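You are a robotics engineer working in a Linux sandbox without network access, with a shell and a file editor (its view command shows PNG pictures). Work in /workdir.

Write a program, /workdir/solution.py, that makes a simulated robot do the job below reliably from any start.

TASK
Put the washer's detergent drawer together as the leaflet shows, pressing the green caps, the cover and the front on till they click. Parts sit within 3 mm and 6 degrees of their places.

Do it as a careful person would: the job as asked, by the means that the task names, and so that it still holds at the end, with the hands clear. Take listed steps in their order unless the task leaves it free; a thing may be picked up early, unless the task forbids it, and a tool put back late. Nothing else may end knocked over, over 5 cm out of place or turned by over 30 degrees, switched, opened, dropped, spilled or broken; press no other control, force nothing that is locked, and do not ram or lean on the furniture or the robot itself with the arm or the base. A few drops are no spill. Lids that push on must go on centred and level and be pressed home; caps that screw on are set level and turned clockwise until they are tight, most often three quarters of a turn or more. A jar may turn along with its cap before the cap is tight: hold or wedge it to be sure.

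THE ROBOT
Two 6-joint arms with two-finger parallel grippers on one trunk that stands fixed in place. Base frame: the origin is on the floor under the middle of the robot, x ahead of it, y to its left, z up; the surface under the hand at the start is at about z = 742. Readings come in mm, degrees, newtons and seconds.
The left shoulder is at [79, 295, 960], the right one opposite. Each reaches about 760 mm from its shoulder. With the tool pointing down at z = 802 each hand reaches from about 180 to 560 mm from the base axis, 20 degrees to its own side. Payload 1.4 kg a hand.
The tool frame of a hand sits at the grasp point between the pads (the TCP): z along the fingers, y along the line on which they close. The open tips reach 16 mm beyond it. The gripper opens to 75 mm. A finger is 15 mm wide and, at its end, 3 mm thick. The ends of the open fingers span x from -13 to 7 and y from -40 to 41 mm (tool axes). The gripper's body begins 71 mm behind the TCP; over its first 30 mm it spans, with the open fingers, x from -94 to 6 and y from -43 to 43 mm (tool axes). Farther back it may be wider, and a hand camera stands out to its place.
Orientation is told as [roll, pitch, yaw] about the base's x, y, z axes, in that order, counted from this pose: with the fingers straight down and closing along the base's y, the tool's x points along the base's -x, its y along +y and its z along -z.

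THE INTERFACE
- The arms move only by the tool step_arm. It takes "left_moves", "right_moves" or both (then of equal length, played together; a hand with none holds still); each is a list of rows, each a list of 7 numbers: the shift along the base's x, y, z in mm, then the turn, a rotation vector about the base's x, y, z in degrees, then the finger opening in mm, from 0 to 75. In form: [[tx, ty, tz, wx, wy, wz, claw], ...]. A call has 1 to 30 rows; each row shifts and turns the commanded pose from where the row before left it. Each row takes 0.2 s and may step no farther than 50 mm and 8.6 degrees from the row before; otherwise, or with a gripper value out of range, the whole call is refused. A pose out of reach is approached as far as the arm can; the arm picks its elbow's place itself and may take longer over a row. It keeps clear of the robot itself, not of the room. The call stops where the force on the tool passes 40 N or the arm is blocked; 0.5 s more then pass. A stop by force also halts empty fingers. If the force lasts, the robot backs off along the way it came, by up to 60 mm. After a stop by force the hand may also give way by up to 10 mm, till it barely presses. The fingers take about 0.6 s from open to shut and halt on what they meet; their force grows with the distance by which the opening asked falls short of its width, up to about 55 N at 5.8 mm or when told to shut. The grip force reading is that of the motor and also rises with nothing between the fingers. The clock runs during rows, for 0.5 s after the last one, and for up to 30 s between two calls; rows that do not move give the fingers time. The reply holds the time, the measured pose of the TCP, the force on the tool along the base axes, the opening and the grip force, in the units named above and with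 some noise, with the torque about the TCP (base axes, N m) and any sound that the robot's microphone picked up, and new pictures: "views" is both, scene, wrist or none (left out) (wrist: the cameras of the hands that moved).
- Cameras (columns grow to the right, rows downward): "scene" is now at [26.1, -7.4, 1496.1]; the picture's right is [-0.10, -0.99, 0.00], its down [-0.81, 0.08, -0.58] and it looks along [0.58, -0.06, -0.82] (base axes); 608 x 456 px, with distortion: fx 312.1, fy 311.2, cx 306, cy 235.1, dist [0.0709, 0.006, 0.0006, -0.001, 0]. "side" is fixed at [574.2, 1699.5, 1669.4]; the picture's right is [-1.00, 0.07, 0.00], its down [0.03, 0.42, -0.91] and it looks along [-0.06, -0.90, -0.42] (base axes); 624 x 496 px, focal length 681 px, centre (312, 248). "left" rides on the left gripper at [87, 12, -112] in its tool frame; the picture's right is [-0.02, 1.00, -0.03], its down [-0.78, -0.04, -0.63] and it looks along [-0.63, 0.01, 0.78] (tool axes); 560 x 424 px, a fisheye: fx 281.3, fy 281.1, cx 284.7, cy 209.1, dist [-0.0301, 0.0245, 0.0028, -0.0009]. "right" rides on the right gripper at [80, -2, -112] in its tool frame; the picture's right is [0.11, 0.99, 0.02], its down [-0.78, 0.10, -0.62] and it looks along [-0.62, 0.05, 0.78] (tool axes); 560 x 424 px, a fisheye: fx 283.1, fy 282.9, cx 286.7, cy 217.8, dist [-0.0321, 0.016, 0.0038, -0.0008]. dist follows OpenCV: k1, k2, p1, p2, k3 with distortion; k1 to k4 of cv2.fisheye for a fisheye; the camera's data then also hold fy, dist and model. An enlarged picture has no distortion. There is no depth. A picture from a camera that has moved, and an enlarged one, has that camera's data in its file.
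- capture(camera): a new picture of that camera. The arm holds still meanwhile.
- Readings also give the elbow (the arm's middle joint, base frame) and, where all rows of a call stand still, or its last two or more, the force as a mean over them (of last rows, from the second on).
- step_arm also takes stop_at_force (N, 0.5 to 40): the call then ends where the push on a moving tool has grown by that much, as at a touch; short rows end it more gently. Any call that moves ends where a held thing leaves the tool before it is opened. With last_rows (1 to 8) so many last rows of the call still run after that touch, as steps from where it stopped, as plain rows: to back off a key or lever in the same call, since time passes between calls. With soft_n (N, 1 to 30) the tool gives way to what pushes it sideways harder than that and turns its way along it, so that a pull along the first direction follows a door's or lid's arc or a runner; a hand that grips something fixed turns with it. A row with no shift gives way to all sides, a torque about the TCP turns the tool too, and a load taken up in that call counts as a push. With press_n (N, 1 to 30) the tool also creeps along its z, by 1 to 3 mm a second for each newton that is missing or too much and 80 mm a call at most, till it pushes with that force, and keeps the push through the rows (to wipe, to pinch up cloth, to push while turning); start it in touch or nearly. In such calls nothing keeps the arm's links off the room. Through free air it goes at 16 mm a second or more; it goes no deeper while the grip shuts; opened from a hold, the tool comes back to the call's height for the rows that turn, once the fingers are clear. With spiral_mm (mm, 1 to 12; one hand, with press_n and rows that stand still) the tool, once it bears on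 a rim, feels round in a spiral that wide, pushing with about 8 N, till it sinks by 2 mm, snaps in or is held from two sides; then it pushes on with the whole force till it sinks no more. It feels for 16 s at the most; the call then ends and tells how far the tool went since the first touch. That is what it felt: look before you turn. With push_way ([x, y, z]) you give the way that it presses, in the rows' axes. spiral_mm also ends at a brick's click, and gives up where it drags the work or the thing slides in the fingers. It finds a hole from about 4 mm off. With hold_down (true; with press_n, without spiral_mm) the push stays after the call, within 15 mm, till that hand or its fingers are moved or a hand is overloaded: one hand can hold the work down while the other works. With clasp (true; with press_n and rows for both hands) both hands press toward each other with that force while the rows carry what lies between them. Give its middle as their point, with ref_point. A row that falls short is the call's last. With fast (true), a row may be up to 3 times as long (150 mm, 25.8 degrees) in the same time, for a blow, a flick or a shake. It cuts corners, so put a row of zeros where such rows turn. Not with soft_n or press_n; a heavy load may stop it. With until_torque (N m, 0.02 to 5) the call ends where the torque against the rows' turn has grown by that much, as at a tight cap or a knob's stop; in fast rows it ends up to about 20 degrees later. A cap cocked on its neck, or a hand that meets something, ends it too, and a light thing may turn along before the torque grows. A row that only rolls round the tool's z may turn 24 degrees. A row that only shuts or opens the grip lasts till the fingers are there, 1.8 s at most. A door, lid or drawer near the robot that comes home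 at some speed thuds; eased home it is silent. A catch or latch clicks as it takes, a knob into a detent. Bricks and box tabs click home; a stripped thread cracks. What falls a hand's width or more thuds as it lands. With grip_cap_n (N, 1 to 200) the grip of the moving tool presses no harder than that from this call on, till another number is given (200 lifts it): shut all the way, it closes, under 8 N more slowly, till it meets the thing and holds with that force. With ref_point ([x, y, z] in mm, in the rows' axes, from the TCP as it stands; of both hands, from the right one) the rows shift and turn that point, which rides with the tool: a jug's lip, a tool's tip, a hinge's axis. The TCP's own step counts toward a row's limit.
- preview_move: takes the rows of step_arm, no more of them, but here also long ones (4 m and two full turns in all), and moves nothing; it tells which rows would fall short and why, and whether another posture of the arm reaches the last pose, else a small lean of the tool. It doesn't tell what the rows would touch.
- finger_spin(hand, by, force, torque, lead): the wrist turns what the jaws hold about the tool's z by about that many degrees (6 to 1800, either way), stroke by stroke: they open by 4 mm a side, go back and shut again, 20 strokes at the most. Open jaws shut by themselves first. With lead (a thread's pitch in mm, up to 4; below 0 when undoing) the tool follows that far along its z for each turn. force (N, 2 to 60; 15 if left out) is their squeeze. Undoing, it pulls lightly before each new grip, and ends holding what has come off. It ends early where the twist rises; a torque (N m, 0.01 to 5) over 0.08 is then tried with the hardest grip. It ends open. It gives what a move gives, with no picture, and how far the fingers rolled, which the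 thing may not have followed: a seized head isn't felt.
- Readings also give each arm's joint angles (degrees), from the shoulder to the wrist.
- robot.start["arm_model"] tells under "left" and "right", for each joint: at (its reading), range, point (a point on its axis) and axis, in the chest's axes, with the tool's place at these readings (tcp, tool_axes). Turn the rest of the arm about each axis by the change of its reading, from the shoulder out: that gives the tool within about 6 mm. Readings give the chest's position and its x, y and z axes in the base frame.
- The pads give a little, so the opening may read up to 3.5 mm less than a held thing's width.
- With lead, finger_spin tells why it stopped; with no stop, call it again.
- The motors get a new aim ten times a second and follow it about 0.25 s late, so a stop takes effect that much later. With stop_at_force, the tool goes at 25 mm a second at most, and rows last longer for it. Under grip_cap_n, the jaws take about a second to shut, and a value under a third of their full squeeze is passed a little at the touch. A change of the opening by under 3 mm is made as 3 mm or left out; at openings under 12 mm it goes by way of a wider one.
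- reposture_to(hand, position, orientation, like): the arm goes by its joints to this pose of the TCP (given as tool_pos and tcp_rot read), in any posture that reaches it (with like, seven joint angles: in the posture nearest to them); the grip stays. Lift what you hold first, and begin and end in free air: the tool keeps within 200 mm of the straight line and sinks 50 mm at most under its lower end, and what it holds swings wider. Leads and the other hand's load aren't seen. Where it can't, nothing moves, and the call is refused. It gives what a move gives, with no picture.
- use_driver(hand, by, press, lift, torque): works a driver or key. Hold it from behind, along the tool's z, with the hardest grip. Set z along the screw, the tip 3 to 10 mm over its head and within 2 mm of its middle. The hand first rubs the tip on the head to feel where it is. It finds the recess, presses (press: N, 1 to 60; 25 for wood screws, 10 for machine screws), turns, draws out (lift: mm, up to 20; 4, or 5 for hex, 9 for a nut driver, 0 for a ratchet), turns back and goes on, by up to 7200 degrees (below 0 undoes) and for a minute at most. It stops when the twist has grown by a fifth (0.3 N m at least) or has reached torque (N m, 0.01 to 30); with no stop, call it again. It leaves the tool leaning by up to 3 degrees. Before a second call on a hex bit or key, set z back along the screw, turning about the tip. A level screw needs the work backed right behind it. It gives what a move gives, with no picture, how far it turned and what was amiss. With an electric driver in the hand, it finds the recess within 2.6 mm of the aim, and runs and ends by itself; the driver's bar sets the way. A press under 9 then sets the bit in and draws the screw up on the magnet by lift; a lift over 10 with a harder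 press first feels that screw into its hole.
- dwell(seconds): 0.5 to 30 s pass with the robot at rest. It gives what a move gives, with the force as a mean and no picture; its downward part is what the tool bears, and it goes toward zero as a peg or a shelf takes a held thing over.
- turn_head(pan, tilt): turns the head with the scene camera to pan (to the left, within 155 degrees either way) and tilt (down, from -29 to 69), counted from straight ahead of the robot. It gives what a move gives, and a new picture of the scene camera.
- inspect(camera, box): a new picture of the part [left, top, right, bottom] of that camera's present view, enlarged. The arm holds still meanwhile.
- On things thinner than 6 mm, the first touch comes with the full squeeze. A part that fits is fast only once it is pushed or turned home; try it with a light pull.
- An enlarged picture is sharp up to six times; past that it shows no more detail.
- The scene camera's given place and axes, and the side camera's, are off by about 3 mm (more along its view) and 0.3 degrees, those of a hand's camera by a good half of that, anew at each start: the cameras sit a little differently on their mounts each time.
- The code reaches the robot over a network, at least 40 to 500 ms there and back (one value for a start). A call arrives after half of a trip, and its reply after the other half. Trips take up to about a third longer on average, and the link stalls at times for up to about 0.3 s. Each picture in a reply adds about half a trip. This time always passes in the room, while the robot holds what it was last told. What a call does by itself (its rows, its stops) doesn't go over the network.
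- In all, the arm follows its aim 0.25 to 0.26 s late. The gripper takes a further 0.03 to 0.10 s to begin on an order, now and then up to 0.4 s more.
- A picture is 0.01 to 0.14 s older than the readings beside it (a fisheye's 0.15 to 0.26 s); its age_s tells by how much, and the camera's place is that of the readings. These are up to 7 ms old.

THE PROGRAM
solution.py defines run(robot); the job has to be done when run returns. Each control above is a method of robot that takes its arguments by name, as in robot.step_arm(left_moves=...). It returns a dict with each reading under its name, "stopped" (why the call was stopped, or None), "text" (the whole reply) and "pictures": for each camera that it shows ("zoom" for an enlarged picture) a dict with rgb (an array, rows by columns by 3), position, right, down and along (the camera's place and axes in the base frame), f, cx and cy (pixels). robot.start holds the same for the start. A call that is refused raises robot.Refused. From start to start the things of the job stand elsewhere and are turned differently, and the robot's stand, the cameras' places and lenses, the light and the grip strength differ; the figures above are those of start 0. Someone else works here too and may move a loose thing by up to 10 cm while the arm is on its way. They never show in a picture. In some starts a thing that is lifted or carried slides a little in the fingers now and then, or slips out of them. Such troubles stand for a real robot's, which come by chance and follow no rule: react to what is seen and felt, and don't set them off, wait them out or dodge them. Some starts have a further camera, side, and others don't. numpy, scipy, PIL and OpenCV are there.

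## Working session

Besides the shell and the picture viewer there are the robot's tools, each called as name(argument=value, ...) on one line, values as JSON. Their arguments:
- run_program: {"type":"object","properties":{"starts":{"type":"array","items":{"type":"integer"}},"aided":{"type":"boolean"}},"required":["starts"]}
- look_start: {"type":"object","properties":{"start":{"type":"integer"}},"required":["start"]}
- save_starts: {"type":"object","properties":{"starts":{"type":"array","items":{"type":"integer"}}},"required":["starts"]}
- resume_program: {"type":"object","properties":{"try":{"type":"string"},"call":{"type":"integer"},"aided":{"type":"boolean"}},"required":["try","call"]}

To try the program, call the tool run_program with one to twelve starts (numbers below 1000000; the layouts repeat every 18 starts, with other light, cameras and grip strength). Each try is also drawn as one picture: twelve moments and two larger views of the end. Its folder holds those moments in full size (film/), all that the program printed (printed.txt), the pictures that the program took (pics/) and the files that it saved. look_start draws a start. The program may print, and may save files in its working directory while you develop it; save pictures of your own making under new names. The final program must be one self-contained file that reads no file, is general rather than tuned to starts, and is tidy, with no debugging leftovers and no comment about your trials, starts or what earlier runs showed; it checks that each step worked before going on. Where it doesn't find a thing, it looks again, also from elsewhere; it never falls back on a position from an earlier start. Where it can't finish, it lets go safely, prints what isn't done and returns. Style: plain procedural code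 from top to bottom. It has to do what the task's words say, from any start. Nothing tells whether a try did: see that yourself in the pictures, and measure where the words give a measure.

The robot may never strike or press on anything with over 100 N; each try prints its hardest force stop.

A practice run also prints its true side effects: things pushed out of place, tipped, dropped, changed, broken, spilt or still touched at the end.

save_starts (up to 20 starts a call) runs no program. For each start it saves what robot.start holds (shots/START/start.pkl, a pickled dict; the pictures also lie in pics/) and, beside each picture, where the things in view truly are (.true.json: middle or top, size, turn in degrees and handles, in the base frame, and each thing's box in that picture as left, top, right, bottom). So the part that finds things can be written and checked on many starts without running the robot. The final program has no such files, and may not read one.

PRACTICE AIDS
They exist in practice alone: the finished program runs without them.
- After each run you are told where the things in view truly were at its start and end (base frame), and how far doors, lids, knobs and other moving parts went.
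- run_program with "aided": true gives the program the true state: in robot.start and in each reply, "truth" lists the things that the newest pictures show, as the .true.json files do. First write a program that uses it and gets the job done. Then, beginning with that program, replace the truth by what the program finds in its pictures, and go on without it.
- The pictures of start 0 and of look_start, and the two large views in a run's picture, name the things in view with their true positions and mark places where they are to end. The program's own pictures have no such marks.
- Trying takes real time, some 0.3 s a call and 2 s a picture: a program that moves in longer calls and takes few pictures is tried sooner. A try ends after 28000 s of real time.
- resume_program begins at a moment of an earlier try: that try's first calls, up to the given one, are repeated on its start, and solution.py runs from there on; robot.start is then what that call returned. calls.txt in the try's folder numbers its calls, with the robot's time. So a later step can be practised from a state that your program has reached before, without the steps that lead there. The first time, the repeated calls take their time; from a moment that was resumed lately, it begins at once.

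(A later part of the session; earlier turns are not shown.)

View /tmp/s109.png

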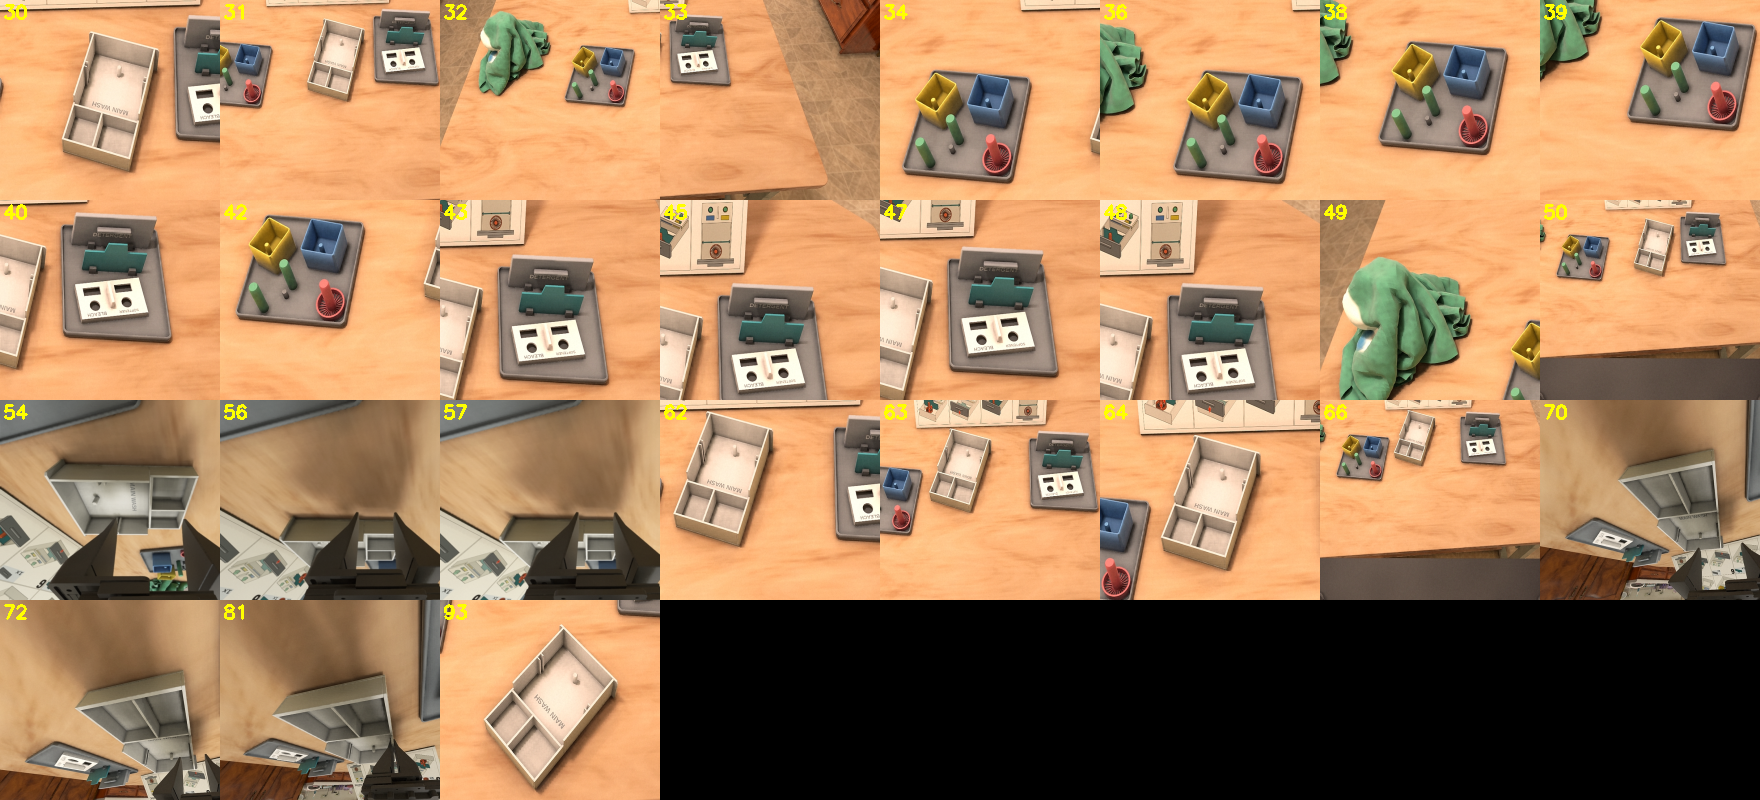

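View /tmp/s116.png

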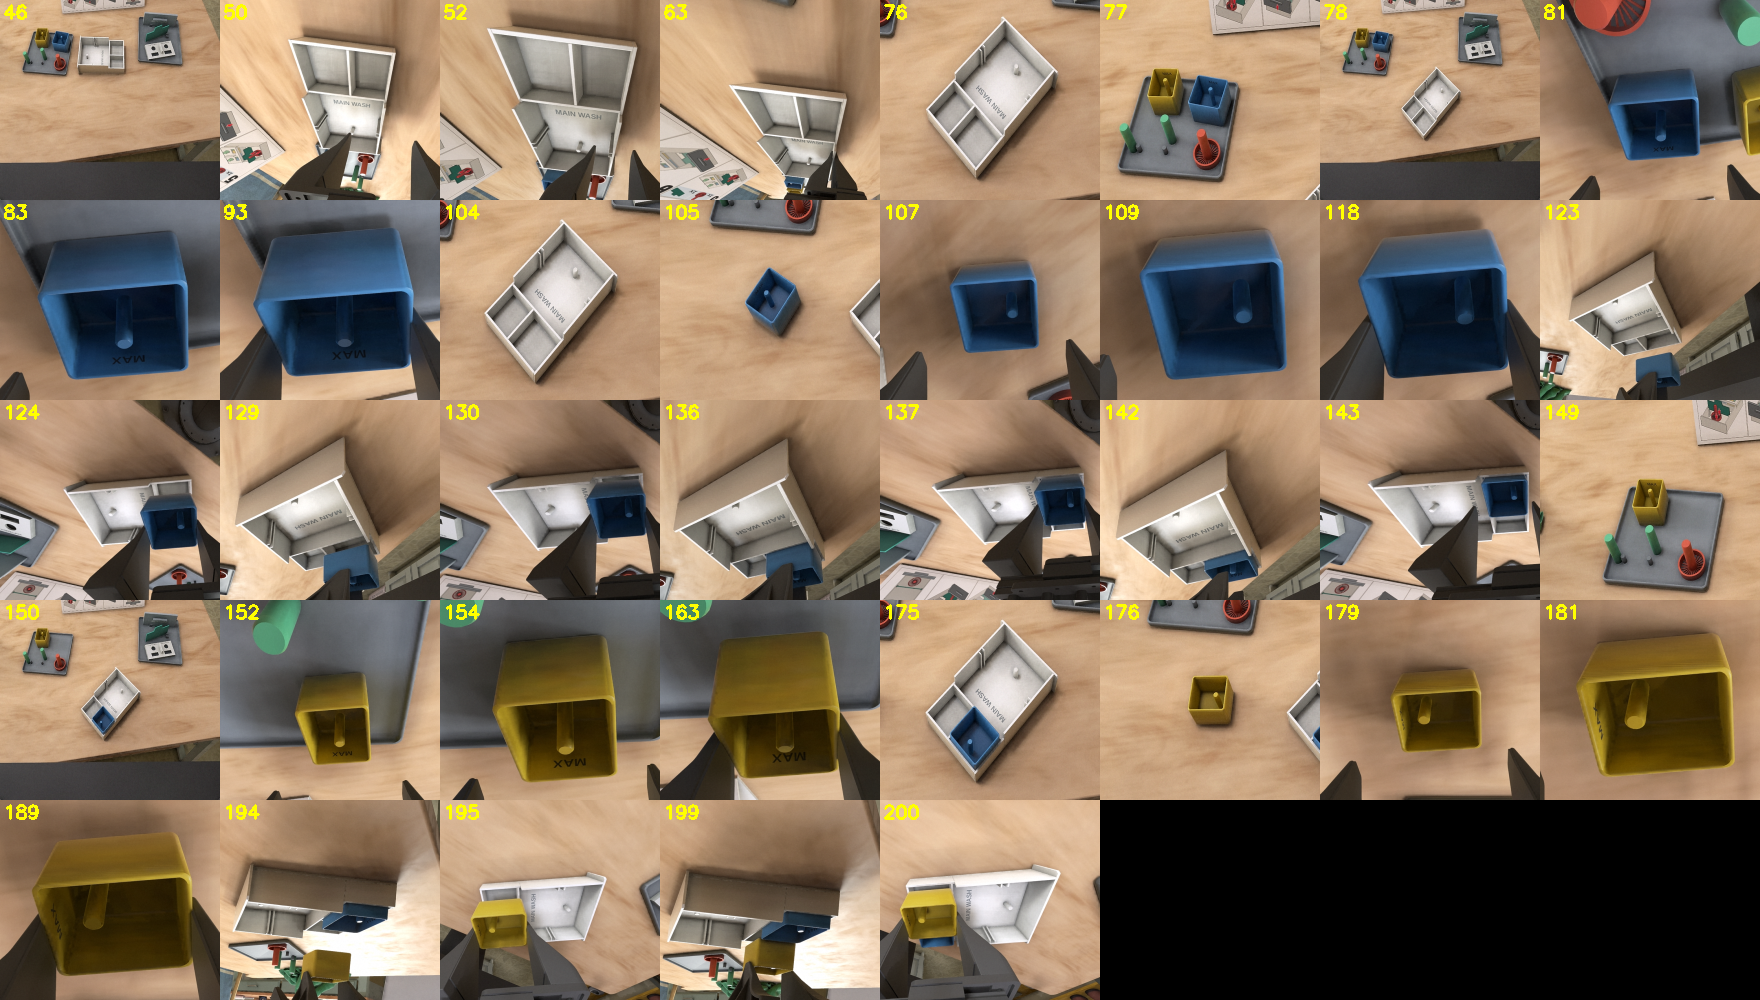

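```bash
cd /workdir && cmp solution.py runs/028_start122/solution.py && echo "solution.py = the build that was run"; grep -nE "open\(|imwrite|imread|truth|pickle|np\.load" solution.py; cat > /tmp/seq.py <<'E'
import glob, itertools
# A part's insertion has 4 two-camera looks; a missing click or a second threading adds more.
for d in sorted(glob.glob('runs/028_start*')):
    c=[l.split()[3] for l in open(d+'/calls.txt')]
    r=[(k,len(list(g))) for k,g in itertools.groupby(c)]
    looks=[(n,r[i-1][1]) for i,(k,n) in enumerate(r) if k=='inspect']
    groups=[list(g) for k,g in itertools.groupby(looks,key=lambda x:x[0]>=2) if k]
    groups=[g for g in groups if len(g)>=4][-8:]
    print(d[-3:],' | '.join(','.join(f'{m}' + ('' if n==2 else f'*{n}') for n,m in g) for g in groups))
E
python3 /tmp/seq.py
```

```text
solution.py = the build that was run
109 2,3,5,3 | 2,3,7,3 | 5,3,7,3 | 2,3,7,4 | 4,1,6,3 | 5,3,7,3 | 6,2,5,3 | 3,2,6,3
111 4,3,5,3 | 2,3,5,3 | 3,2,5,6 | 4,3,5,5 | 5,1,5,3 | 4,3,5,3 | 3,2,7,3 | 4,2,11,3
112 4,3,7,3 | 6,3,5,3 | 3,3,5,3 | 4,3,7,6 | 3,1,6,3 | 5,3,6,3 | 5,2,8,3 | 3,2,10,3
114 4,3,5,3 | 5,3,6,3 | 2,3,9,5 | 2,3,14,6 | 4,1,7,4 | 5,3,5,3 | 3,2,7,3 | 3,2,9,3
115 3,3,5,3 | 4,3,7,4 | 2,3,6,6 | 4,2,6,5 | 6,1,7,4 | 5,3,5,3 | 3,2,5,3 | 4,2,9,3
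116 3,3,5,3,4 | 3,3,6,3 | 2,3,6,3 | 2,3,6,3 | 5,1,5,3 | 4,3,8,3 | 3,2,8,3 | 3,2,7,3
117 4,3,5,3 | 4,3,5,3 | 4,3,5,3 | 3,3,5,3 | 4,1,5,3 | 2,3,5,3 | 6,2,7,3 | 3,2,13,3
118 3,3,5,3 | 2,3,5,3 | 5,3,7,3 | 2,3,5,3 | 4,1,5,3 | 4,3,7,3 | 4,2,5,3 | 3,2,5,5
119 3,3,7,4 | 2,3,6,3 | 2,3,11,5 | 3,3,7,5 | 3,1,6,4 | 5,3,5,3 | 5,2,5,3 | 4,2,11,3
120 4,3,5,3 | 2,3,5,3 | 5,3,5,4 | 2,3,6,3 | 3,1,5,4 | 4,3,7,4 | 6,2,5,3 | 3,2,8,3
121 2,3,6,3 | 2,3,7,3 | 2,2,8,3 | 2,3,5,7 | 3,1,9,5 | 5,3,6,3 | 3,2,10,3 | 4,2,11,5
122 4,3,6,3 | 2,3,7,3 | 2,3,6,4 | 2,3,7,4 | 3,1,5,3 | 5,3,9,3 | 3,2,5,3 | 3,2,15,3
```

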